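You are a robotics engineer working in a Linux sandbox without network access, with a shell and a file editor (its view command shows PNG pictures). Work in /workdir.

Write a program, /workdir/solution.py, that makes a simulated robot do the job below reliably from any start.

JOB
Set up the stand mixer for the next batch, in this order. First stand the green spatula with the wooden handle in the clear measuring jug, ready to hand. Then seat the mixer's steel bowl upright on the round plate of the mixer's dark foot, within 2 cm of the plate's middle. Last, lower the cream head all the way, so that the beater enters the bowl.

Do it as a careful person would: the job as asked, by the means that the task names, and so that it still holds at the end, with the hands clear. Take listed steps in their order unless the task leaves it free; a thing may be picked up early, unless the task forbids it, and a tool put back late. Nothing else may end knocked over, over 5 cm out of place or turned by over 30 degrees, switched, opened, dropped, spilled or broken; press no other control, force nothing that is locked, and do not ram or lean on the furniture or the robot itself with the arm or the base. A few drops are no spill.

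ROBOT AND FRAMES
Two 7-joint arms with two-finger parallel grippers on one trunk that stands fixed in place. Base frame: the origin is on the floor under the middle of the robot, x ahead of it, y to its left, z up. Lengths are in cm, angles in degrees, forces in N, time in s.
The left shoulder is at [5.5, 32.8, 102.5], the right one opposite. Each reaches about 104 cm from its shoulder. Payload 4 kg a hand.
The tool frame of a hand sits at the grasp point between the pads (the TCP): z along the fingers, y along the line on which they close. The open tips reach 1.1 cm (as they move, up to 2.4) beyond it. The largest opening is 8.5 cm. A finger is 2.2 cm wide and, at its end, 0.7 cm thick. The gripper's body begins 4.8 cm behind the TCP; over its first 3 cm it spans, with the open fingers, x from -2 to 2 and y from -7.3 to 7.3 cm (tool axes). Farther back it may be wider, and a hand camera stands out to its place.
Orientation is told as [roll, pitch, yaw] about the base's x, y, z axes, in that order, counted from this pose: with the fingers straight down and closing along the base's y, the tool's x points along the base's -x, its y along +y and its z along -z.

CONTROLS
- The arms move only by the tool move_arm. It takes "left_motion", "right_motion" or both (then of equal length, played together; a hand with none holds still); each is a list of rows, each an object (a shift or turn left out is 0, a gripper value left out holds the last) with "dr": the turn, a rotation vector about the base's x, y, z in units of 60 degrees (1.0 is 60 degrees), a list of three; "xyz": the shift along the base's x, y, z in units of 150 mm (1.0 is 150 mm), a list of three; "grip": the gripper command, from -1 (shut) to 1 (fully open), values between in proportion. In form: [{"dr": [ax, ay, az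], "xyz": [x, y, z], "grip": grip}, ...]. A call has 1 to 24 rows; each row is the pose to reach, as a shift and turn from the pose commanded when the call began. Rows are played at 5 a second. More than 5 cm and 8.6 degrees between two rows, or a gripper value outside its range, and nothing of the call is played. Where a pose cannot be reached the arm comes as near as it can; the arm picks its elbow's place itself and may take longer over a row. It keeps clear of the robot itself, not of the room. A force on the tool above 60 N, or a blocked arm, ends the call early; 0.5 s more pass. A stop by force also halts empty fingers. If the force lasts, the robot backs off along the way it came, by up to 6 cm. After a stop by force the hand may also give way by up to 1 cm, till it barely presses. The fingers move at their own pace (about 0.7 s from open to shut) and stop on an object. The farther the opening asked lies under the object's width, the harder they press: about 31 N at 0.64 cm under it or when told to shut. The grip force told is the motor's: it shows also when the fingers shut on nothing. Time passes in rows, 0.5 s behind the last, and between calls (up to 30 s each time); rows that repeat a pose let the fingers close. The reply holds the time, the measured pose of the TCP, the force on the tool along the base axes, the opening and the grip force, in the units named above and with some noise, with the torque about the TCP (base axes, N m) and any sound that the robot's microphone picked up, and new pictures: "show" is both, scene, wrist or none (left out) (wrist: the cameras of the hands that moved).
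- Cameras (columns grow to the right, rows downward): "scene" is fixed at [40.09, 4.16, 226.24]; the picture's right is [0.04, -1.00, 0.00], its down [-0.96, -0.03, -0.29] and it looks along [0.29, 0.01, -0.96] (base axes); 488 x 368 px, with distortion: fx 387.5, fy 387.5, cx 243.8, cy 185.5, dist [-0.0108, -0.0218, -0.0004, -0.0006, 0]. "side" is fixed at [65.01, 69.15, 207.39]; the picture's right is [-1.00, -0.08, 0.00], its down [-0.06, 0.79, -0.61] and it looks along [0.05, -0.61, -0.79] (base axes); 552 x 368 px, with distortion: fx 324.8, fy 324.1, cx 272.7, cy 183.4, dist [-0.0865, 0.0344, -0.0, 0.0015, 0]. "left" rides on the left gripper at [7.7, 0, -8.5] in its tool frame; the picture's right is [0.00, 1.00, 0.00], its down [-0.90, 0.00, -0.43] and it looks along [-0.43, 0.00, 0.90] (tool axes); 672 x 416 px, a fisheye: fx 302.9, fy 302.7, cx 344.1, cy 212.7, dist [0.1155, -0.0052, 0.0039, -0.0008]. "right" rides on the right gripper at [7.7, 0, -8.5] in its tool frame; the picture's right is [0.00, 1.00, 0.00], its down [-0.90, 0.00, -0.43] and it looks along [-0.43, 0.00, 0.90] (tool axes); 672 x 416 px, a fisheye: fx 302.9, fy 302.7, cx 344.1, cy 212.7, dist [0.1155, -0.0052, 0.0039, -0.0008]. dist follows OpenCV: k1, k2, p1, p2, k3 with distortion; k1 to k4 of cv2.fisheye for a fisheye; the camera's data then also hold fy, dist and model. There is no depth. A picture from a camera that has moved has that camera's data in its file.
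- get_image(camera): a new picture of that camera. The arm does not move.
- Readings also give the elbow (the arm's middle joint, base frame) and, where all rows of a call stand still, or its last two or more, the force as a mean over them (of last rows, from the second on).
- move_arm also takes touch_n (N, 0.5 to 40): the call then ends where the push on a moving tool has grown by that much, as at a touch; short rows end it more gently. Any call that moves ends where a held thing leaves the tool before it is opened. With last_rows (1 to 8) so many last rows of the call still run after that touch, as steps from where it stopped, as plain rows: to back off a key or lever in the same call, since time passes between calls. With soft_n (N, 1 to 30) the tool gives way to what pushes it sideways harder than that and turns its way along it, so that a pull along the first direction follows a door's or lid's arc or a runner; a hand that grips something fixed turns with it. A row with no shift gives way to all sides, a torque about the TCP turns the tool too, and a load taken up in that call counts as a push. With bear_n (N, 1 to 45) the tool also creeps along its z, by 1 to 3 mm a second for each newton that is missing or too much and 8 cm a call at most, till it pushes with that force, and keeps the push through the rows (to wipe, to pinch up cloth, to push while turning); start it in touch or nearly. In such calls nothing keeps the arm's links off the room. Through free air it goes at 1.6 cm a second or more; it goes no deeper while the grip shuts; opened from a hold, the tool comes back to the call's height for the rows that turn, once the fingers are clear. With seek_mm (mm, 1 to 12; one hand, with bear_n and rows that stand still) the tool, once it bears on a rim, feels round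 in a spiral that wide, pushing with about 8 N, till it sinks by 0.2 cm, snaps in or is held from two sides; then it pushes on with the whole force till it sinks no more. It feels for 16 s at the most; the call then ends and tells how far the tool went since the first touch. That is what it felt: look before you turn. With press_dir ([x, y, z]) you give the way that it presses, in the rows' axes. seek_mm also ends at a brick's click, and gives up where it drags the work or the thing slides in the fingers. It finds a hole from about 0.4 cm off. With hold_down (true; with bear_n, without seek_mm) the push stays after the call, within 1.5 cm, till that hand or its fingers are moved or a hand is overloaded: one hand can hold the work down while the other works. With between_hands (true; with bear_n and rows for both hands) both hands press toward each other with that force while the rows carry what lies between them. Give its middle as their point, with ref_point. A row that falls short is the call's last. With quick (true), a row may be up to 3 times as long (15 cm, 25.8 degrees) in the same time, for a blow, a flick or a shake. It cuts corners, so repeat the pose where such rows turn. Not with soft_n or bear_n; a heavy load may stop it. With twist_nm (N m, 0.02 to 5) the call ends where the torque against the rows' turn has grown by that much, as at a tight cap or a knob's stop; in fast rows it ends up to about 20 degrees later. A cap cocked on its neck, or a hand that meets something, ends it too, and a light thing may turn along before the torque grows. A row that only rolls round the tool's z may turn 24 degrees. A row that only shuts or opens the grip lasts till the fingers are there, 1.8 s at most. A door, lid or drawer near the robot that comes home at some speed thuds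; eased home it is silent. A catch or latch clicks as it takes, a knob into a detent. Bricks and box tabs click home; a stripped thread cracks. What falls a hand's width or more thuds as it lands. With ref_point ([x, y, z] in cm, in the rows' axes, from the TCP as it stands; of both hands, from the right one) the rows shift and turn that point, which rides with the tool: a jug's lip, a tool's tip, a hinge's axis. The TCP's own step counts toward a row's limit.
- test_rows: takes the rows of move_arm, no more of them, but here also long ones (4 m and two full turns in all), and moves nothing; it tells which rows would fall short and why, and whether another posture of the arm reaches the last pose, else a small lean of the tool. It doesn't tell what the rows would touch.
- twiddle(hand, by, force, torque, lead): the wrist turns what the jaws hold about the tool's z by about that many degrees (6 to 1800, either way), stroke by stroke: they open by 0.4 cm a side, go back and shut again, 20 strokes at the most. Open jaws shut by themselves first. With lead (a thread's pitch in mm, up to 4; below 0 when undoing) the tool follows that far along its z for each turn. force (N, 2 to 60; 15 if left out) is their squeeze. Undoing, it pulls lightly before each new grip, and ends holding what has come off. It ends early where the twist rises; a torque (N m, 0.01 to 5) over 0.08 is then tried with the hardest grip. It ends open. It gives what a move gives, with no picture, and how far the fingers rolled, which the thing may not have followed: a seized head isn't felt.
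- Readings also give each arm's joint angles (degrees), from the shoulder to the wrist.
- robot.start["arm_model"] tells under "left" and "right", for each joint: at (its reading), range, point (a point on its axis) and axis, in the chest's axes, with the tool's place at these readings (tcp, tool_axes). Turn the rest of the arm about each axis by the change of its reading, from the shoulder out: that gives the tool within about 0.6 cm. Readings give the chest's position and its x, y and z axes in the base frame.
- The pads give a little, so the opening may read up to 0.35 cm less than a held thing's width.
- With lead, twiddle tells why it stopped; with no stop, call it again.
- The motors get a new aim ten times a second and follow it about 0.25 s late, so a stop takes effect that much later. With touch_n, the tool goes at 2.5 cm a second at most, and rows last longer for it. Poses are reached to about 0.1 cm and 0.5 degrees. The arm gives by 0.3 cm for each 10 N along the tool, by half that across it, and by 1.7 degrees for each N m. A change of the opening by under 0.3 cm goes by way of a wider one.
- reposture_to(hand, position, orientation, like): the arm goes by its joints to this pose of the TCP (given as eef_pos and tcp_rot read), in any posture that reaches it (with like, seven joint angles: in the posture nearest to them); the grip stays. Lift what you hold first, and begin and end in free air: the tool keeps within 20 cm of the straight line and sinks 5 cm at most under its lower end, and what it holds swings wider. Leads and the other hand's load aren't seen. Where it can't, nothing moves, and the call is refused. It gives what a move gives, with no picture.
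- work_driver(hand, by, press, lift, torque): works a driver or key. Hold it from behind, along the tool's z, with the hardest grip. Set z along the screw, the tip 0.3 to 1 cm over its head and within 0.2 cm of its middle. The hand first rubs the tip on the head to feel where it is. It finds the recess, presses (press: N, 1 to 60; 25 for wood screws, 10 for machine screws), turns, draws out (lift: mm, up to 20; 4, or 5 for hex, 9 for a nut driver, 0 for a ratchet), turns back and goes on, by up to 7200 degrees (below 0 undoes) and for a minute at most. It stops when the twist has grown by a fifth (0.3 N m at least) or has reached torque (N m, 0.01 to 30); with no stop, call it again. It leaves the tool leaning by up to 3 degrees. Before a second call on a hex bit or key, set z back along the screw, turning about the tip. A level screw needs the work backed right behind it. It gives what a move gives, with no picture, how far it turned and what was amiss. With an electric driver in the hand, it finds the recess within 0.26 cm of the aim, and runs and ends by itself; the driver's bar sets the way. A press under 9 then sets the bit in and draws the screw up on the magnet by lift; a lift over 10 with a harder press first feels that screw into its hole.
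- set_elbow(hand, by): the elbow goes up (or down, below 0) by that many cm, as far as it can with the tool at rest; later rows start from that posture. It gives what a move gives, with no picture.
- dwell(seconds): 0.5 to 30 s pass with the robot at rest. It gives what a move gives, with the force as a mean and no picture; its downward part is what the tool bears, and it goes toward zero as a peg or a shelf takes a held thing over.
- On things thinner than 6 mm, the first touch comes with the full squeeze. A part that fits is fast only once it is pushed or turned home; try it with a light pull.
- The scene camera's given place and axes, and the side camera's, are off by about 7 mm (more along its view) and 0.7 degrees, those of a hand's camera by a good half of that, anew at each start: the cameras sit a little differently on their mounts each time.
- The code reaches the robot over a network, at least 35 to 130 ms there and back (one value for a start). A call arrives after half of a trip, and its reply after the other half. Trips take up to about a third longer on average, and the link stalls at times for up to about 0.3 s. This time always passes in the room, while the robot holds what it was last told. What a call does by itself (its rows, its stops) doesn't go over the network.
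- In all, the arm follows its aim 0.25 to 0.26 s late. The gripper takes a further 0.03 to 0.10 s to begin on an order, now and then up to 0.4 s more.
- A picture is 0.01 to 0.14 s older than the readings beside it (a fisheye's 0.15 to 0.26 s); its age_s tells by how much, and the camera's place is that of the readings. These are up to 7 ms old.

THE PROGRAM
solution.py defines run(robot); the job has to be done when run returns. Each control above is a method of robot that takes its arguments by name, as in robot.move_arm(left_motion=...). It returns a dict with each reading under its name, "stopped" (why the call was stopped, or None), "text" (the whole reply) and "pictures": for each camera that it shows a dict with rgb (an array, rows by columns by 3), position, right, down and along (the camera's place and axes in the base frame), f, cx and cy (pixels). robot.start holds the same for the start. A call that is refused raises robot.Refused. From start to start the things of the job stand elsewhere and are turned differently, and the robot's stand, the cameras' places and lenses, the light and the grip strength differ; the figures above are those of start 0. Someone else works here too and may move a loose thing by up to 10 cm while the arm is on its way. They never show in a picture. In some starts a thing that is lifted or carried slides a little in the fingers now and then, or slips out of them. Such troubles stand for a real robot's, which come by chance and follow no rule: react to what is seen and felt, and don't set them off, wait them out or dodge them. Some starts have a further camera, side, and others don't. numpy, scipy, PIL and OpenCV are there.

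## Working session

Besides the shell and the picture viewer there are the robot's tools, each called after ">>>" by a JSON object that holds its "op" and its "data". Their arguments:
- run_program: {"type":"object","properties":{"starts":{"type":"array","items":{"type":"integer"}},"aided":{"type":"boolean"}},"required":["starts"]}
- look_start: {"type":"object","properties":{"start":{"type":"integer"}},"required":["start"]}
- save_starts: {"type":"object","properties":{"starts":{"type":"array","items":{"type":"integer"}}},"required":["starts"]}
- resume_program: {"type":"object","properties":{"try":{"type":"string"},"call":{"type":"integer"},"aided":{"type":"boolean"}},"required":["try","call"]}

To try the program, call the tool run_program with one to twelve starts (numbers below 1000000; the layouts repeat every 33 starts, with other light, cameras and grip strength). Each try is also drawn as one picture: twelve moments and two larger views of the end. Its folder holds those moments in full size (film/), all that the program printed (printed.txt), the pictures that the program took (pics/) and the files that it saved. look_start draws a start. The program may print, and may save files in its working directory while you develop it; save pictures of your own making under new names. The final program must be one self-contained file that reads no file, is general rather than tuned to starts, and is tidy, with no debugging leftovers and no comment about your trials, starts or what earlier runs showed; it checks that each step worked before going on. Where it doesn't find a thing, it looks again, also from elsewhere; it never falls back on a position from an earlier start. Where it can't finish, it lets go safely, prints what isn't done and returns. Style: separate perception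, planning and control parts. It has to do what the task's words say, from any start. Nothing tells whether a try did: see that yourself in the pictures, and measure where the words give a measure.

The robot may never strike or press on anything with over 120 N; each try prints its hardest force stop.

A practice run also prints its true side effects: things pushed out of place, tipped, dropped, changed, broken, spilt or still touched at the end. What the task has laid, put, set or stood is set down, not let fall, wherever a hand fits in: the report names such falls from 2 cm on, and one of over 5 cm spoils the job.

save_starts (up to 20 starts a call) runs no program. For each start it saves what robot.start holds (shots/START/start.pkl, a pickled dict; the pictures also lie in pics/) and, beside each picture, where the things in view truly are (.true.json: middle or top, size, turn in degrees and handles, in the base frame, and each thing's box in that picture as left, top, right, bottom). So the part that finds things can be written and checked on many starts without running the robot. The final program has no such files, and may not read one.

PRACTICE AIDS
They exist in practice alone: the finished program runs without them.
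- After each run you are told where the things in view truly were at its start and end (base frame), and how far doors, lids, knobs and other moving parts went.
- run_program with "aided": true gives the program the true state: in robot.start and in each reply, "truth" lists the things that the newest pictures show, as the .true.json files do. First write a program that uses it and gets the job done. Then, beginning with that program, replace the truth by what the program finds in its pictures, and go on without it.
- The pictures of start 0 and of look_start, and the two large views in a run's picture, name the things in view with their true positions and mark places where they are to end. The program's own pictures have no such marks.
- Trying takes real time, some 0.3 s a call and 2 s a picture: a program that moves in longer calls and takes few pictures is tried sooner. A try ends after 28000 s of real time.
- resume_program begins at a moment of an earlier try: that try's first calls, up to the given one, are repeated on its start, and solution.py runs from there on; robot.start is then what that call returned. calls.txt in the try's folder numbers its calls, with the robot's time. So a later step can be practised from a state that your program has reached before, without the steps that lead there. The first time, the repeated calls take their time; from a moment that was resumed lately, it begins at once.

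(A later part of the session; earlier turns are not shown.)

```bash
cd /workdir; mkdir -p dev; cat > dev/summ.py <<'E'
import json,pickle,glob,cv2,numpy as np
for s in range(23):
    t=json.load(open(f'shots/{s}/pics/000_scene.true.json'))
    d=pickle.load(open(f'shots/{s}/start.pkl','rb'))
    print(s, list(d['pictures']), d['left_eef_pos'], d['right_eef_pos'], d['chest position'], np.round(d['pictures']['scene']['position'],1), d['pictures']['scene']['f'], d['pictures']['scene']['rgb'].shape)
    for th in t['things']:
        print('    ',{k:v for k,v in th.items() if k not in('box','moves','tilt')})
E
python dev/summ.py
```

```text
0 ['scene', 'right', 'left', 'side'] [37.35, 33.55, 112.94] [37.38, -33.54, 112.97] [0.01, 0.01, 102.47] [ 40.1   4.2 226.2] 387.5 (368, 488, 3)
     {'name': 'silicone spatula', 'centre': [59.8, -18.5, 90.6], 'size': [26.6, 5.4, 1.3], 'yaw': 102.0, 'foot_top_z': [90.0, 91.3], 'handles': [[60.8, -23.3, 90.7]]}
     {'name': 'jug', 'top': [79.9, -25.9, 90.4], 'size': [7.2, 7.2], 'yaw': 155.0}
     {'name': 'mixer bowl', 'centre': [83.3, 34.3, 97.5], 'size': [23.7, 20.0, 15.0], 'yaw': 0.0, 'foot_top_z': [90.0, 105.0], 'handles': [[94.5, 34.3, 100.0]]}
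     {'name': 'stand mixer', 'centre': [84.7, 5.0, 101.2], 'size': [25.4, 35.0, 22.4], 'yaw': -90.0, 'foot_top_z': [90.0, 112.4]}
     {'name': 'stand mixer head', 'centre': [94.3, 5.0, 126.2], 'handles': [[83.1, 5.0, 139.9]], 'axis': [0.0, 1.0, 0.0], 'pivot': [98.2, 5.0, 113.2], 'now': 50.0, 'shut_open': [0.0, 50.0]}
1 ['scene', 'right', 'left', 'side'] [37.36, 33.54, 112.93] [37.38, -33.53, 112.93] [-0.01, 0.01, 102.47] [ 61.4 -30.  220.5] 493.1 (368, 488, 3)
     {'name': 'silicone spatula', 'centre': [52.0, -15.5, 90.6], 'size': [26.6, 5.4, 1.3], 'yaw': 92.0, 'foot_top_z': [90.0, 91.3], 'handles': [[52.2, -20.4, 90.7]]}
     {'name': 'jug', 'top': [80.7, -21.7, 90.4], 'size': [7.2, 7.2], 'yaw': 3.0}
     {'name': 'mixer bowl', 'centre': [66.5, 27.0, 97.5], 'size': [23.7, 20.0, 15.0], 'yaw': 0.0, 'foot_top_z': [90.0, 105.0], 'handles': [[77.7, 27.0, 100.0]]}
     {'name': 'stand mixer', 'centre': [79.7, 0.0, 101.2], 'size': [25.4, 35.0, 22.4], 'yaw': -90.0, 'foot_top_z': [90.0, 112.4]}
     {'name': 'stand mixer head', 'centre': [89.3, 0.0, 126.2], 'handles': [[78.1, 0.0, 139.9]], 'axis': [0.0, 1.0, 0.0], 'pivot': [93.2, 0.0, 113.2], 'now': 50.0, 'shut_open': [0.0, 50.0]}
     {'name': 'dial', 'centre': [64.7, 61.0, 94.8], 'axis': [0.0, 0.0, -1.0], 'pivot': [64.7, 61.0, 93.9], 'now': 0.0, 'shut_open': [0.0, 355.0]}
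     {'name': 'kitchen timer', 'centre': [64.7, 61.0, 91.7], 'size': [6.2, 6.2, 3.4], 'yaw': -90.0, 'foot_top_z': [90.0, 93.4]}
2 ['scene', 'right', 'left', 'side'] [37.35, 33.54, 112.93] [37.38, -33.52, 112.94] [0.01, -0.0, 102.48] [ 57.   -3.8 227.8] 414.3 (368, 488, 3)
     {'name': 'silicone spatula', 'centre': [54.9, -15.2, 90.6], 'size': [26.6, 5.4, 1.3], 'yaw': 49.0, 'foot_top_z': [90.0, 91.3], 'handles': [[51.7, -18.9, 90.7]]}
     {'name': 'jug', 'top': [85.7, -24.2, 90.4], 'size': [7.2, 7.2], 'yaw': -20.0}
     {'name': 'mixer bowl', 'centre': [63.3, 27.9, 97.5], 'size': [23.7, 20.0, 15.0], 'yaw': 0.0, 'foot_top_z': [90.0, 105.0], 'handles': [[74.5, 27.9, 100.0]]}
     {'name': 'stand mixer', 'centre': [84.7, 0.0, 101.2], 'size': [25.4, 35.0, 22.4], 'yaw': -90.0, 'foot_top_z': [90.0, 112.4]}
     {'name': 'stand mixer head', 'centre': [94.3, 0.0, 126.2], 'handles': [[83.1, 0.0, 139.9]], 'axis': [0.0, 1.0, 0.0], 'pivot': [98.2, 0.0, 113.2], 'now': 50.0, 'shut_open': [0.0, 50.0]}
3 ['scene', 'right', 'left', 'side'] [37.34, 33.55, 112.95] [37.38, -33.52, 112.93] [-0.01, 0.03, 102.47] [ 40.9  35.  222.6] 466.6 (368, 488, 3)
     {'name': 'silicone spatula', 'centre': [48.7, -13.8, 90.6], 'size': [26.6, 5.4, 1.3], 'yaw': -65.0, 'foot_top_z': [90.0, 91.3], 'handles': [[46.7, -9.3, 90.7]]}
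     {'name': 'jug', 'top': [76.8, -30.8, 90.4], 'size': [7.2, 7.2], 'yaw': 149.0}
     {'name': 'mixer bowl', 'centre': [81.3, 30.7, 97.5], 'size': [23.7, 20.0, 15.0], 'yaw': 0.0, 'foot_top_z': [90.0, 105.0], 'handles': [[92.5, 30.7, 100.0]]}
     {'name': 'stand mixer', 'centre': [82.2, 2.9, 101.2], 'size': [25.4, 35.0, 22.4], 'yaw': -85.0, 'foot_top_z': [90.0, 112.4]}
     {'name': 'stand mixer head', 'centre': [91.8, 3.8, 126.2], 'handles': [[80.6, 2.8, 139.8]], 'axis': [-0.09, 1.0, 0.0], 'pivot': [95.6, 4.1, 113.2], 'now': 49.9, 'shut_open': [0.0, 50.0]}
     {'name': 'measuring jug', 'centre': [75.6, -30.0, 97.2], 'size': [17.3, 12.0, 14.5], 'yaw': 149.0, 'foot_top_z': [90.0, 104.5], 'handles': [[68.7, -25.9, 98.0]]}
     {'name': 'dial', 'centre': [64.7, 61.0, 94.8], 'axis': [0.0, 0.0, -1.0], 'pivot': [64.7, 61.0, 93.9], 'now': 0.0, 'shut_open': [0.0, 355.0]}
     {'name': 'kitchen timer', 'centre': [64.7, 61.0, 91.7], 'size': [6.2, 6.2, 3.4], 'yaw': -90.0, 'foot_top_z': [90.0, 93.4]}
4 ['scene', 'right', 'left', 'side'] [37.36, 33.57, 112.94] [37.38, -33.56, 112.94] [0.01, -0.01, 102.47] [ 72.3  11.6 233.4] 470.0 (368, 488, 3)
     {'name': 'silicone spatula', 'centre': [51.0, -35.6, 90.6], 'size': [26.6, 5.4, 1.3], 'yaw': -55.0, 'foot_top_z': [90.0, 91.3], 'handles': [[48.2, -31.6, 90.7]]}
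     {'name': 'jug', 'top': [72.3, -32.4, 90.4], 'size': [7.2, 7.2], 'yaw': -94.0}
     {'name': 'mixer bowl', 'centre': [72.9, 24.7, 97.5], 'size': [23.7, 20.0, 15.0], 'yaw': 0.0, 'foot_top_z': [90.0, 105.0], 'handles': [[84.1, 24.7, 100.0]]}
     {'name': 'stand mixer', 'centre': [79.3, -1.2, 101.2], 'size': [25.4, 35.0, 22.4], 'yaw': -90.0, 'foot_top_z': [90.0, 112.4]}
     {'name': 'stand mixer head', 'centre': [88.9, -1.1, 126.2], 'handles': [[77.7, -1.2, 139.8]], 'axis': [-0.01, 1.0, 0.0], 'pivot': [92.8, -1.1, 113.2], 'now': 49.9, 'shut_open': [0.0, 50.0]}
     {'name': 'measuring jug', 'centre': [72.2, -33.9, 97.2], 'size': [17.3, 12.0, 14.5], 'yaw': -94.0, 'foot_top_z': [90.0, 104.5], 'handles': [[71.6, -41.9, 98.0]]}
     {'name': 'dial', 'centre': [59.7, 61.0, 94.8], 'axis': [0.0, 0.0, -1.0], 'pivot': [59.7, 61.0, 93.9], 'now': 0.0, 'shut_open': [0.0, 355.0]}
     {'name': 'kitchen timer', 'centre': [59.7, 61.0, 91.7], 'size': [6.2, 6.2, 3.4], 'yaw': -90.0, 'foot_top_z': [90.0, 93.4]}
5 ['scene', 'right', 'left', 'side'] [37.34, 33.54, 112.96] [37.37, -33.53, 112.92] [0.02, -0.01, 102.48] [ 74.9   9.5 232.5] 404.7 (368, 488, 3)
     {'name': 'silicone spatula', 'centre': [57.5, -16.7, 90.6], 'size': [26.6, 5.4, 1.3], 'yaw': 89.0, 'foot_top_z': [90.0, 91.3], 'handles': [[57.4, -21.6, 90.7]]}
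     {'name': 'jug', 'top': [99.4, -26.4, 90.4], 'size': [7.2, 7.2], 'yaw': -140.0}
     {'name': 'mixer bowl', 'centre': [78.9, 26.9, 97.5], 'size': [23.7, 20.0, 15.0], 'yaw': 0.0, 'foot_top_z': [90.0, 105.0], 'handles': [[90.1, 26.9, 100.0]]}
     {'name': 'stand mixer', 'centre': [84.7, 0.0, 101.2], 'size': [25.4, 35.0, 22.4], 'yaw': -90.0, 'foot_top_z': [90.0, 112.4]}
     {'name': 'stand mixer head', 'centre': [94.3, 0.0, 126.2], 'handles': [[83.1, 0.0, 139.9]], 'axis': [0.0, 1.0, 0.0], 'pivot': [98.2, 0.0, 113.2], 'now': 50.0, 'shut_open': [0.0, 50.0]}
6 ['scene', 'right', 'left', 'side'] [37.37, 33.56, 112.96] [37.38, -33.54, 112.93] [-0.01, 0.01, 102.46] [ 55.8  22.8 229. ] 493.1 (368, 488, 3)
     {'name': 'silicone spatula', 'centre': [63.2, -26.3, 90.6], 'size': [26.6, 5.4, 1.3], 'yaw': -178.0, 'foot_top_z': [90.0, 91.3], 'handles': [[68.1, -26.2, 90.7]]}
     {'name': 'jug', 'top': [99.5, -27.3, 90.4], 'size': [7.2, 7.2], 'yaw': 150.0}
     {'name': 'mixer bowl', 'centre': [76.2, 24.8, 97.5], 'size': [23.7, 20.0, 15.0], 'yaw': 0.0, 'foot_top_z': [90.0, 105.0], 'handles': [[87.4, 24.8, 100.0]]}
     {'name': 'stand mixer', 'centre': [84.7, 0.0, 101.2], 'size': [25.4, 35.0, 22.4], 'yaw': -90.0, 'foot_top_z': [90.0, 112.4]}
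     {'name': 'stand mixer head', 'centre': [94.3, 0.0, 126.2], 'handles': [[83.1, 0.0, 139.9]], 'axis': [0.0, 1.0, 0.0], 'pivot': [98.2, 0.0, 113.2], 'now': 50.0, 'shut_open': [0.0, 50.0]}
7 ['scene', 'right', 'left', 'side'] [37.34, 33.55, 112.94] [37.38, -33.53, 112.93] [0.01, -0.01, 102.48] [ 64.8  -3.3 229.1] 493.1 (368, 488, 3)
     {'name': 'silicone spatula', 'centre': [49.3, -3.7, 90.6], 'size': [26.6, 5.4, 1.3], 'yaw': 77.0, 'foot_top_z': [90.0, 91.3], 'handles': [[48.2, -8.5, 90.7]]}
     {'name': 'jug', 'top': [57.5, -27.7, 90.4], 'size': [7.2, 7.2], 'yaw': -166.0}
     {'name': 'mixer bowl', 'centre': [74.4, 34.0, 97.5], 'size': [23.7, 20.0, 15.0], 'yaw': 0.0, 'foot_top_z': [90.0, 105.0], 'handles': [[85.6, 34.0, 100.0]]}
     {'name': 'stand mixer', 'centre': [74.2, 1.3, 101.2], 'size': [25.4, 35.0, 22.4], 'yaw': 1.0, 'foot_top_z': [90.0, 112.4]}
     {'name': 'stand mixer head', 'centre': [73.9, 10.9, 126.2], 'handles': [[74.2, -0.3, 139.8]], 'axis': [-1.0, -0.03, 0.0], 'pivot': [73.8, 14.8, 113.2], 'now': 49.9, 'shut_open': [0.0, 50.0]}
     {'name': 'measuring jug', 'centre': [56.1, -28.0, 97.2], 'size': [17.3, 12.0, 14.5], 'yaw': -166.0, 'foot_top_z': [90.0, 104.5], 'handles': [[48.3, -29.9, 98.0]]}
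8 ['scene', 'right', 'left', 'side'] [37.35, 33.53, 112.93] [37.38, -33.55, 112.94] [-0.0, 0.01, 102.49] [ 69.5 -87.2 188.4] 292.2 (368, 488, 3)
     {'name': 'silicone spatula', 'centre': [54.0, -30.7, 90.6], 'size': [26.6, 5.4, 1.3], 'yaw': -84.0, 'foot_top_z': [90.0, 91.3], 'handles': [[53.5, -25.9, 90.7]]}
     {'name': 'jug', 'top': [94.5, -28.2, 90.4], 'size': [7.2, 7.2], 'yaw': -36.0}
     {'name': 'mixer bowl', 'centre': [61.8, 37.0, 97.5], 'size': [23.7, 20.0, 15.0], 'yaw': 0.0, 'foot_top_z': [90.0, 105.0], 'handles': [[73.0, 37.0, 100.0]]}
     {'name': 'stand mixer', 'centre': [79.7, 5.0, 101.2], 'size': [25.4, 35.0, 22.4], 'yaw': -90.0, 'foot_top_z': [90.0, 112.4]}
     {'name': 'stand mixer head', 'centre': [89.3, 5.0, 126.2], 'handles': [[78.1, 5.0, 139.9]], 'axis': [0.0, 1.0, 0.0], 'pivot': [93.2, 5.0, 113.2], 'now': 50.0, 'shut_open': [0.0, 50.0]}
9 ['scene', 'right', 'left', 'side'] [37.34, 33.55, 112.94] [37.39, -33.53, 112.92] [-0.01, 0.02, 102.47] [ 99.6   5.8 229.8] 465.9 (368, 488, 3)
     {'name': 'silicone spatula', 'centre': [62.8, -23.5, 90.6], 'size': [26.6, 5.4, 1.3], 'yaw': -91.0, 'foot_top_z': [90.0, 91.3], 'handles': [[62.9, -18.6, 90.7]]}
     {'name': 'jug', 'top': [92.4, -36.0, 90.4], 'size': [7.2, 7.2], 'yaw': -3.0}
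     {'name': 'mixer bowl', 'centre': [63.0, 30.7, 97.5], 'size': [23.7, 20.0, 15.0], 'yaw': 0.0, 'foot_top_z': [90.0, 105.0], 'handles': [[74.2, 30.7, 100.0]]}
     {'name': 'stand mixer', 'centre': [84.7, 0.0, 101.2], 'size': [25.4, 35.0, 22.4], 'yaw': -90.0, 'foot_top_z': [90.0, 112.4]}
     {'name': 'stand mixer head', 'centre': [94.3, 0.0, 126.2], 'handles': [[83.1, 0.0, 139.9]], 'axis': [0.0, 1.0, 0.0], 'pivot': [98.2, 0.0, 113.2], 'now': 50.0, 'shut_open': [0.0, 50.0]}
10 ['scene', 'right', 'left', 'side'] [37.37, 33.57, 112.93] [17.36, -65.48, 112.93] [0.0, 0.0, 102.48] [-19.5 -69.5 225.1] 349.7 (368, 488, 3)
     {'name': 'silicone spatula', 'centre': [15.2, -59.3, 90.6], 'size': [26.6, 5.4, 1.3], 'yaw': -130.0, 'foot_top_z': [90.0, 91.3], 'handles': [[18.3, -55.6, 90.7]]}
     {'name': 'jug', 'top': [41.2, -88.2, 90.4], 'size': [7.2, 7.2], 'yaw': 36.0}
     {'name': 'mixer bowl', 'centre': [62.5, -22.9, 97.5], 'size': [23.7, 20.0, 15.0], 'yaw': -45.0, 'foot_top_z': [90.0, 105.0], 'handles': [[70.4, -30.8, 100.0]]}
     {'name': 'stand mixer', 'centre': [66.4, -64.3, 101.2], 'size': [25.4, 35.0, 22.4], 'yaw': -53.0, 'foot_top_z': [90.0, 112.4]}
     {'name': 'stand mixer head', 'centre': [74.0, -58.4, 126.2], 'handles': [[65.1, -65.3, 139.8]], 'axis': [-0.61, 0.79, 0.0], 'pivot': [77.1, -56.1, 113.2], 'now': 49.9, 'shut_open': [0.0, 50.0]}
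     {'name': 'measuring jug', 'centre': [42.4, -87.3, 97.2], 'size': [17.3, 12.0, 14.5], 'yaw': 36.0, 'foot_top_z': [90.0, 104.5], 'handles': [[48.9, -82.6, 98.0]]}
     {'name': 'paper bread bag', 'centre': [23.1, -103.7, 104.5], 'corners': [[37.0, -99.5, 91.7], [27.4, -89.9, 119.6], [9.3, -107.9, 96.6], [18.9, -117.6, 119.6]], 'top_z': 131.1}
     {'name': 'stand mixer beater', 'centre': [60.5, -68.8, 122.4], 'axis': [0.61, 0.47, 0.64], 'pivot': [64.0, -66.1, 126.0], 'now': 0.0, 'shut_open': [0.0, 180.0]}
11 ['scene', 'right', 'left', 'side'] [37.34, 33.55, 112.94] [37.38, -33.52, 112.94] [-0.0, -0.01, 102.49] [ 52.2  -2.3 230.7] 428.9 (368, 488, 3)
     {'name': 'silicone spatula', 'centre': [58.5, -17.0, 90.6], 'size': [26.6, 5.4, 1.3], 'yaw': 101.0, 'foot_top_z': [90.0, 91.3], 'handles': [[59.4, -21.8, 90.7]]}
     {'name': 'jug', 'top': [88.1, -32.2, 90.4], 'size': [7.2, 7.2], 'yaw': -108.0}
     {'name': 'mixer bowl', 'centre': [70.1, 29.1, 97.5], 'size': [23.7, 20.0, 15.0], 'yaw': 0.0, 'foot_top_z': [90.0, 105.0], 'handles': [[81.3, 29.1, 100.0]]}
     {'name': 'stand mixer', 'centre': [84.7, 0.0, 101.2], 'size': [25.4, 35.0, 22.4], 'yaw': -90.0, 'foot_top_z': [90.0, 112.4]}
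     {'name': 'stand mixer head', 'centre': [94.3, 0.0, 126.2], 'handles': [[83.1, 0.0, 139.9]], 'axis': [0.0, 1.0, 0.0], 'pivot': [98.2, 0.0, 113.2], 'now': 50.0, 'shut_open': [0.0, 50.0]}
12 ['scene', 'right', 'left', 'side'] [37.35, 33.56, 112.95] [37.4, -33.54, 112.93] [0.0, 0.02, 102.48] [ 47.6  12.9 228.5] 444.9 (368, 488, 3)
     {'name': 'silicone spatula', 'centre': [58.6, -8.1, 90.6], 'size': [26.6, 5.4, 1.3], 'yaw': -75.0, 'foot_top_z': [90.0, 91.3], 'handles': [[57.3, -3.4, 90.7]]}
     {'name': 'jug', 'top': [71.6, -34.3, 90.4], 'size': [7.2, 7.2], 'yaw': -143.0}
     {'name': 'mixer bowl', 'centre': [65.6, 30.1, 97.5], 'size': [23.7, 20.0, 15.0], 'yaw': 0.0, 'foot_top_z': [90.0, 105.0], 'handles': [[76.8, 30.1, 100.0]]}
     {'name': 'stand mixer', 'centre': [83.0, -1.6, 101.2], 'size': [25.4, 35.0, 22.4], 'yaw': -5.0, 'foot_top_z': [90.0, 112.4]}
     {'name': 'stand mixer head', 'centre': [83.8, 8.0, 126.2], 'handles': [[82.9, -3.2, 139.8]], 'axis': [-1.0, 0.09, 0.0], 'pivot': [84.2, 11.8, 113.2], 'now': 49.9, 'shut_open': [0.0, 50.0]}
     {'name': 'measuring jug', 'centre': [70.4, -35.2, 97.2], 'size': [17.3, 12.0, 14.5], 'yaw': -143.0, 'foot_top_z': [90.0, 104.5], 'handles': [[64.0, -40.0, 98.0]]}
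13 ['scene', 'right', 'left', 'side'] [37.35, 33.55, 112.95] [37.39, -33.54, 112.93] [0.0, 0.01, 102.48] [ 55.5 -21.9 222.8] 437.1 (368, 488, 3)
     {'name': 'silicone spatula', 'centre': [57.1, 2.7, 90.6], 'size': [26.6, 5.4, 1.3], 'yaw': -96.0, 'foot_top_z': [90.0, 91.3], 'handles': [[57.6, 7.6, 90.7]]}
     {'name': 'jug', 'top': [78.6, -24.4, 90.4], 'size': [7.2, 7.2], 'yaw': 160.0}
     {'name': 'mixer bowl', 'centre': [71.5, 32.8, 97.5], 'size': [23.7, 20.0, 15.0], 'yaw': 0.0, 'foot_top_z': [90.0, 105.0], 'handles': [[82.7, 32.8, 100.0]]}
     {'name': 'stand mixer', 'centre': [84.7, 5.0, 101.2], 'size': [25.4, 35.0, 22.4], 'yaw': -90.0, 'foot_top_z': [90.0, 112.4]}
     {'name': 'stand mixer head', 'centre': [94.3, 5.0, 126.2], 'handles': [[83.1, 5.0, 139.9]], 'axis': [0.0, 1.0, 0.0], 'pivot': [98.2, 5.0, 113.2], 'now': 50.0, 'shut_open': [0.0, 50.0]}
     {'name': 'measuring jug', 'centre': [77.2, -23.9, 97.2], 'size': [17.3, 12.0, 14.5], 'yaw': 160.0, 'foot_top_z': [90.0, 104.5], 'handles': [[69.7, -21.2, 98.0]]}
14 ['scene', 'right', 'left', 'side'] [37.34, 33.55, 112.92] [37.39, -33.53, 112.96] [-0.0, -0.01, 102.47] [ 36.9  -4.4 226. ] 372.9 (368, 488, 3)
     {'name': 'silicone spatula', 'centre': [57.8, -1.0, 90.6], 'size': [26.6, 5.4, 1.3], 'yaw': 95.0, 'foot_top_z': [90.0, 91.3], 'handles': [[58.2, -5.9, 90.7]]}
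     {'name': 'jug', 'top': [61.4, -29.1, 90.4], 'size': [7.2, 7.2], 'yaw': -97.0}
     {'name': 'mixer bowl', 'centre': [88.3, 33.7, 97.5], 'size': [23.7, 20.0, 15.0], 'yaw': 0.0, 'foot_top_z': [90.0, 105.0], 'handles': [[99.5, 33.7, 100.0]]}
     {'name': 'stand mixer', 'centre': [84.7, 5.0, 101.2], 'size': [25.4, 35.0, 22.4], 'yaw': -90.0, 'foot_top_z': [90.0, 112.4]}
     {'name': 'stand mixer head', 'centre': [94.3, 5.0, 126.2], 'handles': [[83.1, 5.0, 139.9]], 'axis': [0.0, 1.0, 0.0], 'pivot': [98.2, 5.0, 113.2], 'now': 50.0, 'shut_open': [0.0, 50.0]}
     {'name': 'measuring jug', 'centre': [61.2, -30.6, 97.2], 'size': [17.3, 12.0, 14.5], 'yaw': -97.0, 'foot_top_z': [90.0, 104.5], 'handles': [[60.3, -38.5, 98.0]]}
15 ['scene', 'right', 'left', 'side'] [37.35, 33.53, 112.93] [37.38, -33.53, 112.94] [0.01, 0.01, 102.5] [ 42.6  18.2 229.2] 472.4 (368, 488, 3)
     {'name': 'silicone spatula', 'centre': [57.6, -34.1, 90.6], 'size': [26.6, 5.4, 1.3], 'yaw': 133.0, 'foot_top_z': [90.0, 91.3], 'handles': [[61.0, -37.7, 90.7]]}
     {'name': 'jug', 'top': [90.4, -34.6, 90.4], 'size': [7.2, 7.2], 'yaw': 76.0}
     {'name': 'mixer bowl', 'centre': [67.8, 26.8, 97.5], 'size': [23.7, 20.0, 15.0], 'yaw': 0.0, 'foot_top_z': [90.0, 105.0], 'handles': [[79.0, 26.8, 100.0]]}
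     {'name': 'stand mixer', 'centre': [79.7, 0.0, 101.2], 'size': [25.4, 35.0, 22.4], 'yaw': -90.0, 'foot_top_z': [90.0, 112.4]}
     {'name': 'stand mixer head', 'centre': [89.3, 0.0, 126.2], 'handles': [[78.1, 0.0, 139.9]], 'axis': [0.0, 1.0, 0.0], 'pivot': [93.2, 0.0, 113.2], 'now': 50.0, 'shut_open': [0.0, 50.0]}
     {'name': 'dial', 'centre': [64.7, 61.0, 94.8], 'axis': [0.0, 0.0, -1.0], 'pivot': [64.7, 61.0, 93.9], 'now': 0.0, 'shut_open': [0.0, 355.0]}
     {'name': 'kitchen timer', 'centre': [64.7, 61.0, 91.7], 'size': [6.2, 6.2, 3.4], 'yaw': -90.0, 'foot_top_z': [90.0, 93.4]}
16 ['scene', 'right', 'left', 'side'] [37.34, 33.54, 112.96] [37.37, -33.53, 112.94] [-0.01, 0.01, 102.48] [ 79.3  -4.3 229.1] 493.1 (368, 488, 3)
     {'name': 'silicone spatula', 'centre': [52.8, -15.9, 90.6], 'size': [26.6, 5.4, 1.3], 'yaw': 82.0, 'foot_top_z': [90.0, 91.3], 'handles': [[52.1, -20.8, 90.7]]}
     {'name': 'jug', 'top': [72.4, -38.0, 90.4], 'size': [7.2, 7.2], 'yaw': -97.0}
     {'name': 'mixer bowl', 'centre': [75.3, 25.4, 97.5], 'size': [23.7, 20.0, 15.0], 'yaw': 0.0, 'foot_top_z': [90.0, 105.0], 'handles': [[86.5, 25.4, 100.0]]}
     {'name': 'stand mixer', 'centre': [79.7, -5.0, 101.2], 'size': [25.4, 35.0, 22.4], 'yaw': -90.0, 'foot_top_z': [90.0, 112.4]}
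     {'name': 'stand mixer head', 'centre': [89.3, -5.0, 126.2], 'handles': [[78.1, -5.0, 139.9]], 'axis': [0.0, 1.0, 0.0], 'pivot': [93.2, -5.0, 113.2], 'now': 50.0, 'shut_open': [0.0, 50.0]}
     {'name': 'measuring jug', 'centre': [72.2, -39.5, 97.2], 'size': [17.3, 12.0, 14.5], 'yaw': -97.0, 'foot_top_z': [90.0, 104.5], 'handles': [[71.3, -47.4, 98.0]]}
     {'name': 'dial', 'centre': [64.7, 56.0, 94.8], 'axis': [0.0, 0.0, -1.0], 'pivot': [64.7, 56.0, 93.9], 'now': 0.0, 'shut_open': [0.0, 355.0]}
     {'name': 'kitchen timer', 'centre': [64.7, 56.0, 91.7], 'size': [6.2, 6.2, 3.4], 'yaw': -90.0, 'foot_top_z': [90.0, 93.4]}
17 ['scene', 'right', 'left', 'side'] [37.36, 33.54, 112.93] [37.38, -33.52, 112.94] [0.0, -0.0, 102.49] [ 50.4 -24.9 229.8] 432.2 (368, 488, 3)
     {'name': 'silicone spatula', 'centre': [62.9, -33.1, 90.6], 'size': [26.6, 5.4, 1.3], 'yaw': -30.0, 'foot_top_z': [90.0, 91.3], 'handles': [[58.6, -30.7, 90.7]]}
     {'name': 'jug', 'top': [86.5, -30.0, 90.4], 'size': [7.2, 7.2], 'yaw': 12.0}
     {'name': 'mixer bowl', 'centre': [75.8, 28.6, 97.5], 'size': [23.7, 20.0, 15.0], 'yaw': 0.0, 'foot_top_z': [90.0, 105.0], 'handles': [[87.0, 28.6, 100.0]]}
     {'name': 'stand mixer', 'centre': [85.1, -6.3, 101.2], 'size': [25.4, 35.0, 22.4], 'yaw': -86.0, 'foot_top_z': [90.0, 112.4]}
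     {'name': 'stand mixer head', 'centre': [94.7, -5.6, 126.2], 'handles': [[83.5, -6.4, 139.8]], 'axis': [-0.07, 1.0, 0.0], 'pivot': [98.6, -5.3, 113.2], 'now': 49.9, 'shut_open': [0.0, 50.0]}
18 ['scene', 'right', 'left', 'side'] [37.35, 33.54, 112.94] [37.39, -33.54, 112.93] [-0.02, 0.01, 102.47] [ 73.2   8.7 230.1] 439.7 (368, 488, 3)
     {'name': 'silicone spatula', 'centre': [56.9, -9.7, 90.6], 'size': [26.6, 5.4, 1.3], 'yaw': 87.0, 'foot_top_z': [90.0, 91.3], 'handles': [[56.6, -14.6, 90.7]]}
     {'name': 'jug', 'top': [94.5, -25.7, 90.4], 'size': [7.2, 7.2], 'yaw': -26.0}
     {'name': 'mixer bowl', 'centre': [67.6, 26.6, 97.5], 'size': [23.7, 20.0, 15.0], 'yaw': 0.0, 'foot_top_z': [90.0, 105.0], 'handles': [[78.8, 26.6, 100.0]]}
     {'name': 'stand mixer', 'centre': [84.7, 0.0, 101.2], 'size': [25.4, 35.0, 22.4], 'yaw': -90.0, 'foot_top_z': [90.0, 112.4]}
     {'name': 'stand mixer head', 'centre': [94.3, 0.0, 126.2], 'handles': [[83.1, 0.0, 139.9]], 'axis': [0.0, 1.0, 0.0], 'pivot': [98.2, 0.0, 113.2], 'now': 50.0, 'shut_open': [0.0, 50.0]}
19 ['scene', 'right', 'left', 'side'] [37.36, 33.56, 112.93] [37.4, -33.53, 112.94] [0.01, 0.01, 102.48] [ 82.4  -0.3 230.7] 482.3 (368, 488, 3)
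     {'name': 'silicone spatula', 'centre': [68.9, -32.7, 90.6], 'size': [26.6, 5.4, 1.3], 'yaw': 94.0, 'foot_top_z': [90.0, 91.3], 'handles': [[69.2, -37.6, 90.7]]}
     {'name': 'jug', 'top': [83.4, -31.0, 90.4], 'size': [7.2, 7.2], 'yaw': -12.0}
     {'name': 'mixer bowl', 'centre': [70.9, 26.4, 97.5], 'size': [23.7, 20.0, 15.0], 'yaw': 0.0, 'foot_top_z': [90.0, 105.0], 'handles': [[82.1, 26.4, 100.0]]}
     {'name': 'stand mixer', 'centre': [84.7, 0.0, 101.2], 'size': [25.4, 35.0, 22.4], 'yaw': -90.0, 'foot_top_z': [90.0, 112.4]}
     {'name': 'stand mixer head', 'centre': [94.3, 0.0, 126.2], 'handles': [[83.1, 0.0, 139.9]], 'axis': [0.0, 1.0, 0.0], 'pivot': [98.2, 0.0, 113.2], 'now': 50.0, 'shut_open': [0.0, 50.0]}
20 ['scene', 'right', 'left', 'side'] [37.33, 33.55, 112.95] [37.37, -33.52, 112.92] [-0.0, 0.01, 102.47] [ 61.6 -29.4 233.8] 364.9 (368, 488, 3)
     {'name': 'silicone spatula', 'centre': [56.3, -40.8, 90.6], 'size': [26.6, 5.4, 1.3], 'yaw': -110.0, 'foot_top_z': [90.0, 91.3], 'handles': [[58.0, -36.2, 90.7]]}
     {'name': 'jug', 'top': [87.9, -31.3, 90.4], 'size': [7.2, 7.2], 'yaw': -168.0}
     {'name': 'mixer bowl', 'centre': [58.4, 23.2, 97.5], 'size': [23.7, 20.0, 15.0], 'yaw': 0.0, 'foot_top_z': [90.0, 105.0], 'handles': [[69.6, 23.2, 100.0]]}
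     {'name': 'stand mixer', 'centre': [86.5, 6.8, 101.2], 'size': [25.4, 35.0, 22.4], 'yaw': -173.0, 'foot_top_z': [90.0, 112.4]}
     {'name': 'stand mixer head', 'centre': [87.6, -2.7, 126.2], 'handles': [[86.3, 8.4, 139.8]], 'axis': [0.99, 0.11, 0.0], 'pivot': [88.1, -6.6, 113.2], 'now': 49.9, 'shut_open': [0.0, 50.0]}
     {'name': 'dial', 'centre': [64.7, 56.0, 94.8], 'axis': [0.0, 0.0, -1.0], 'pivot': [64.7, 56.0, 93.9], 'now': 0.0, 'shut_open': [0.0, 355.0]}
     {'name': 'kitchen timer', 'centre': [64.7, 56.0, 91.7], 'size': [6.2, 6.2, 3.4], 'yaw': -90.0, 'foot_top_z': [90.0, 93.4]}
21 ['scene', 'right', 'left', 'side'] [37.35, 33.55, 112.95] [37.39, -33.53, 112.93] [0.02, -0.0, 102.5] [ 98.2  26.1 224.8] 415.3 (368, 488, 3)
     {'name': 'silicone spatula', 'centre': [61.0, -15.0, 90.6], 'size': [26.6, 5.4, 1.3], 'yaw': -99.0, 'foot_top_z': [90.0, 91.3], 'handles': [[61.8, -10.2, 90.7]]}
     {'name': 'jug', 'top': [91.3, -22.0, 90.4], 'size': [7.2, 7.2], 'yaw': -12.0}
     {'name': 'mixer bowl', 'centre': [65.6, 41.2, 97.5], 'size': [23.7, 20.0, 15.0], 'yaw': 0.0, 'foot_top_z': [90.0, 105.0], 'handles': [[76.8, 41.2, 100.0]]}
     {'name': 'stand mixer', 'centre': [84.7, 0.0, 101.2], 'size': [25.4, 35.0, 22.4], 'yaw': -90.0, 'foot_top_z': [90.0, 112.4]}
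     {'name': 'stand mixer head', 'centre': [94.3, 0.0, 126.2], 'handles': [[83.1, 0.0, 139.9]], 'axis': [0.0, 1.0, 0.0], 'pivot': [98.2, 0.0, 113.2], 'now': 50.0, 'shut_open': [0.0, 50.0]}
22 ['scene', 'right', 'left', 'side'] [37.36, 33.55, 112.93] [37.39, -33.54, 112.94] [-0.0, -0.01, 102.46] [ 72.8  -2.6 228.2] 473.6 (368, 488, 3)
     {'name': 'silicone spatula', 'centre': [48.7, -20.5, 90.6], 'size': [26.6, 5.4, 1.3], 'yaw': -96.0, 'foot_top_z': [90.0, 91.3], 'handles': [[49.2, -15.6, 90.7]]}
     {'name': 'jug', 'top': [70.3, -34.2, 90.4], 'size': [7.2, 7.2], 'yaw': 25.0}
     {'name': 'mixer bowl', 'centre': [70.2, 24.0, 97.5], 'size': [23.7, 20.0, 15.0], 'yaw': 0.0, 'foot_top_z': [90.0, 105.0], 'handles': [[81.4, 24.0, 100.0]]}
     {'name': 'stand mixer', 'centre': [76.3, -1.1, 101.2], 'size': [25.4, 35.0, 22.4], 'yaw': -91.0, 'foot_top_z': [90.0, 112.5]}
     {'name': 'stand mixer head', 'centre': [85.8, -1.3, 126.2], 'handles': [[74.5, -1.2, 139.8]], 'axis': [0.01, 1.0, 0.0], 'pivot': [89.8, -1.3, 113.2], 'now': 49.5, 'shut_open': [0.0, 50.0]}
     {'name': 'measuring jug', 'centre': [71.6, -33.6, 97.2], 'size': [17.3, 12.0, 14.5], 'yaw': 25.0, 'foot_top_z': [90.0, 104.5], 'handles': [[78.9, -30.2, 98.0]]}
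     {'name': 'dial', 'centre': [59.7, 61.0, 94.8], 'axis': [0.0, 0.0, -1.0], 'pivot': [59.7, 61.0, 93.9], 'now': 0.0, 'shut_open': [0.0, 355.0]}
     {'name': 'kitchen timer', 'centre': [59.7, 61.0, 91.7], 'size': [6.2, 6.2, 3.4], 'yaw': -90.0, 'foot_top_z': [90.0, 93.4]}
```

```bash
cd /workdir; cat > dev/mont.py <<'E'
import pickle,cv2,numpy as np
for k,rng in enumerate([range(0,6),range(6,12),range(12,18),range(18,23)]):
    ims=[]
    for s in rng:
        d=pickle.load(open(f'shots/{s}/start.pkl','rb'))
        im=d['pictures']['scene']['rgb'][:,:,::-1]
        im=cv2.resize(im,None,fx=1.5,fy=1.5,interpolation=cv2.INTER_CUBIC)
        c=np.zeros((552,740,3),np.uint8); h,w=min(552,im.shape[0]),min(740,im.shape[1]); c[:h,:w]=im[:h,:w]
        cv2.putText(c,str(s),(10,30),0,1,(0,0,255),2); ims.append(c[:460])
    while len(ims)<6: ims.append(np.zeros_like(ims[0]))
    cv2.imwrite(f'dev/m{k}.png',np.vstack([np.hstack(ims[i:i+2]) for i in (0,2,4)]))
E
python dev/mont.py
```

```text
(no output)
```

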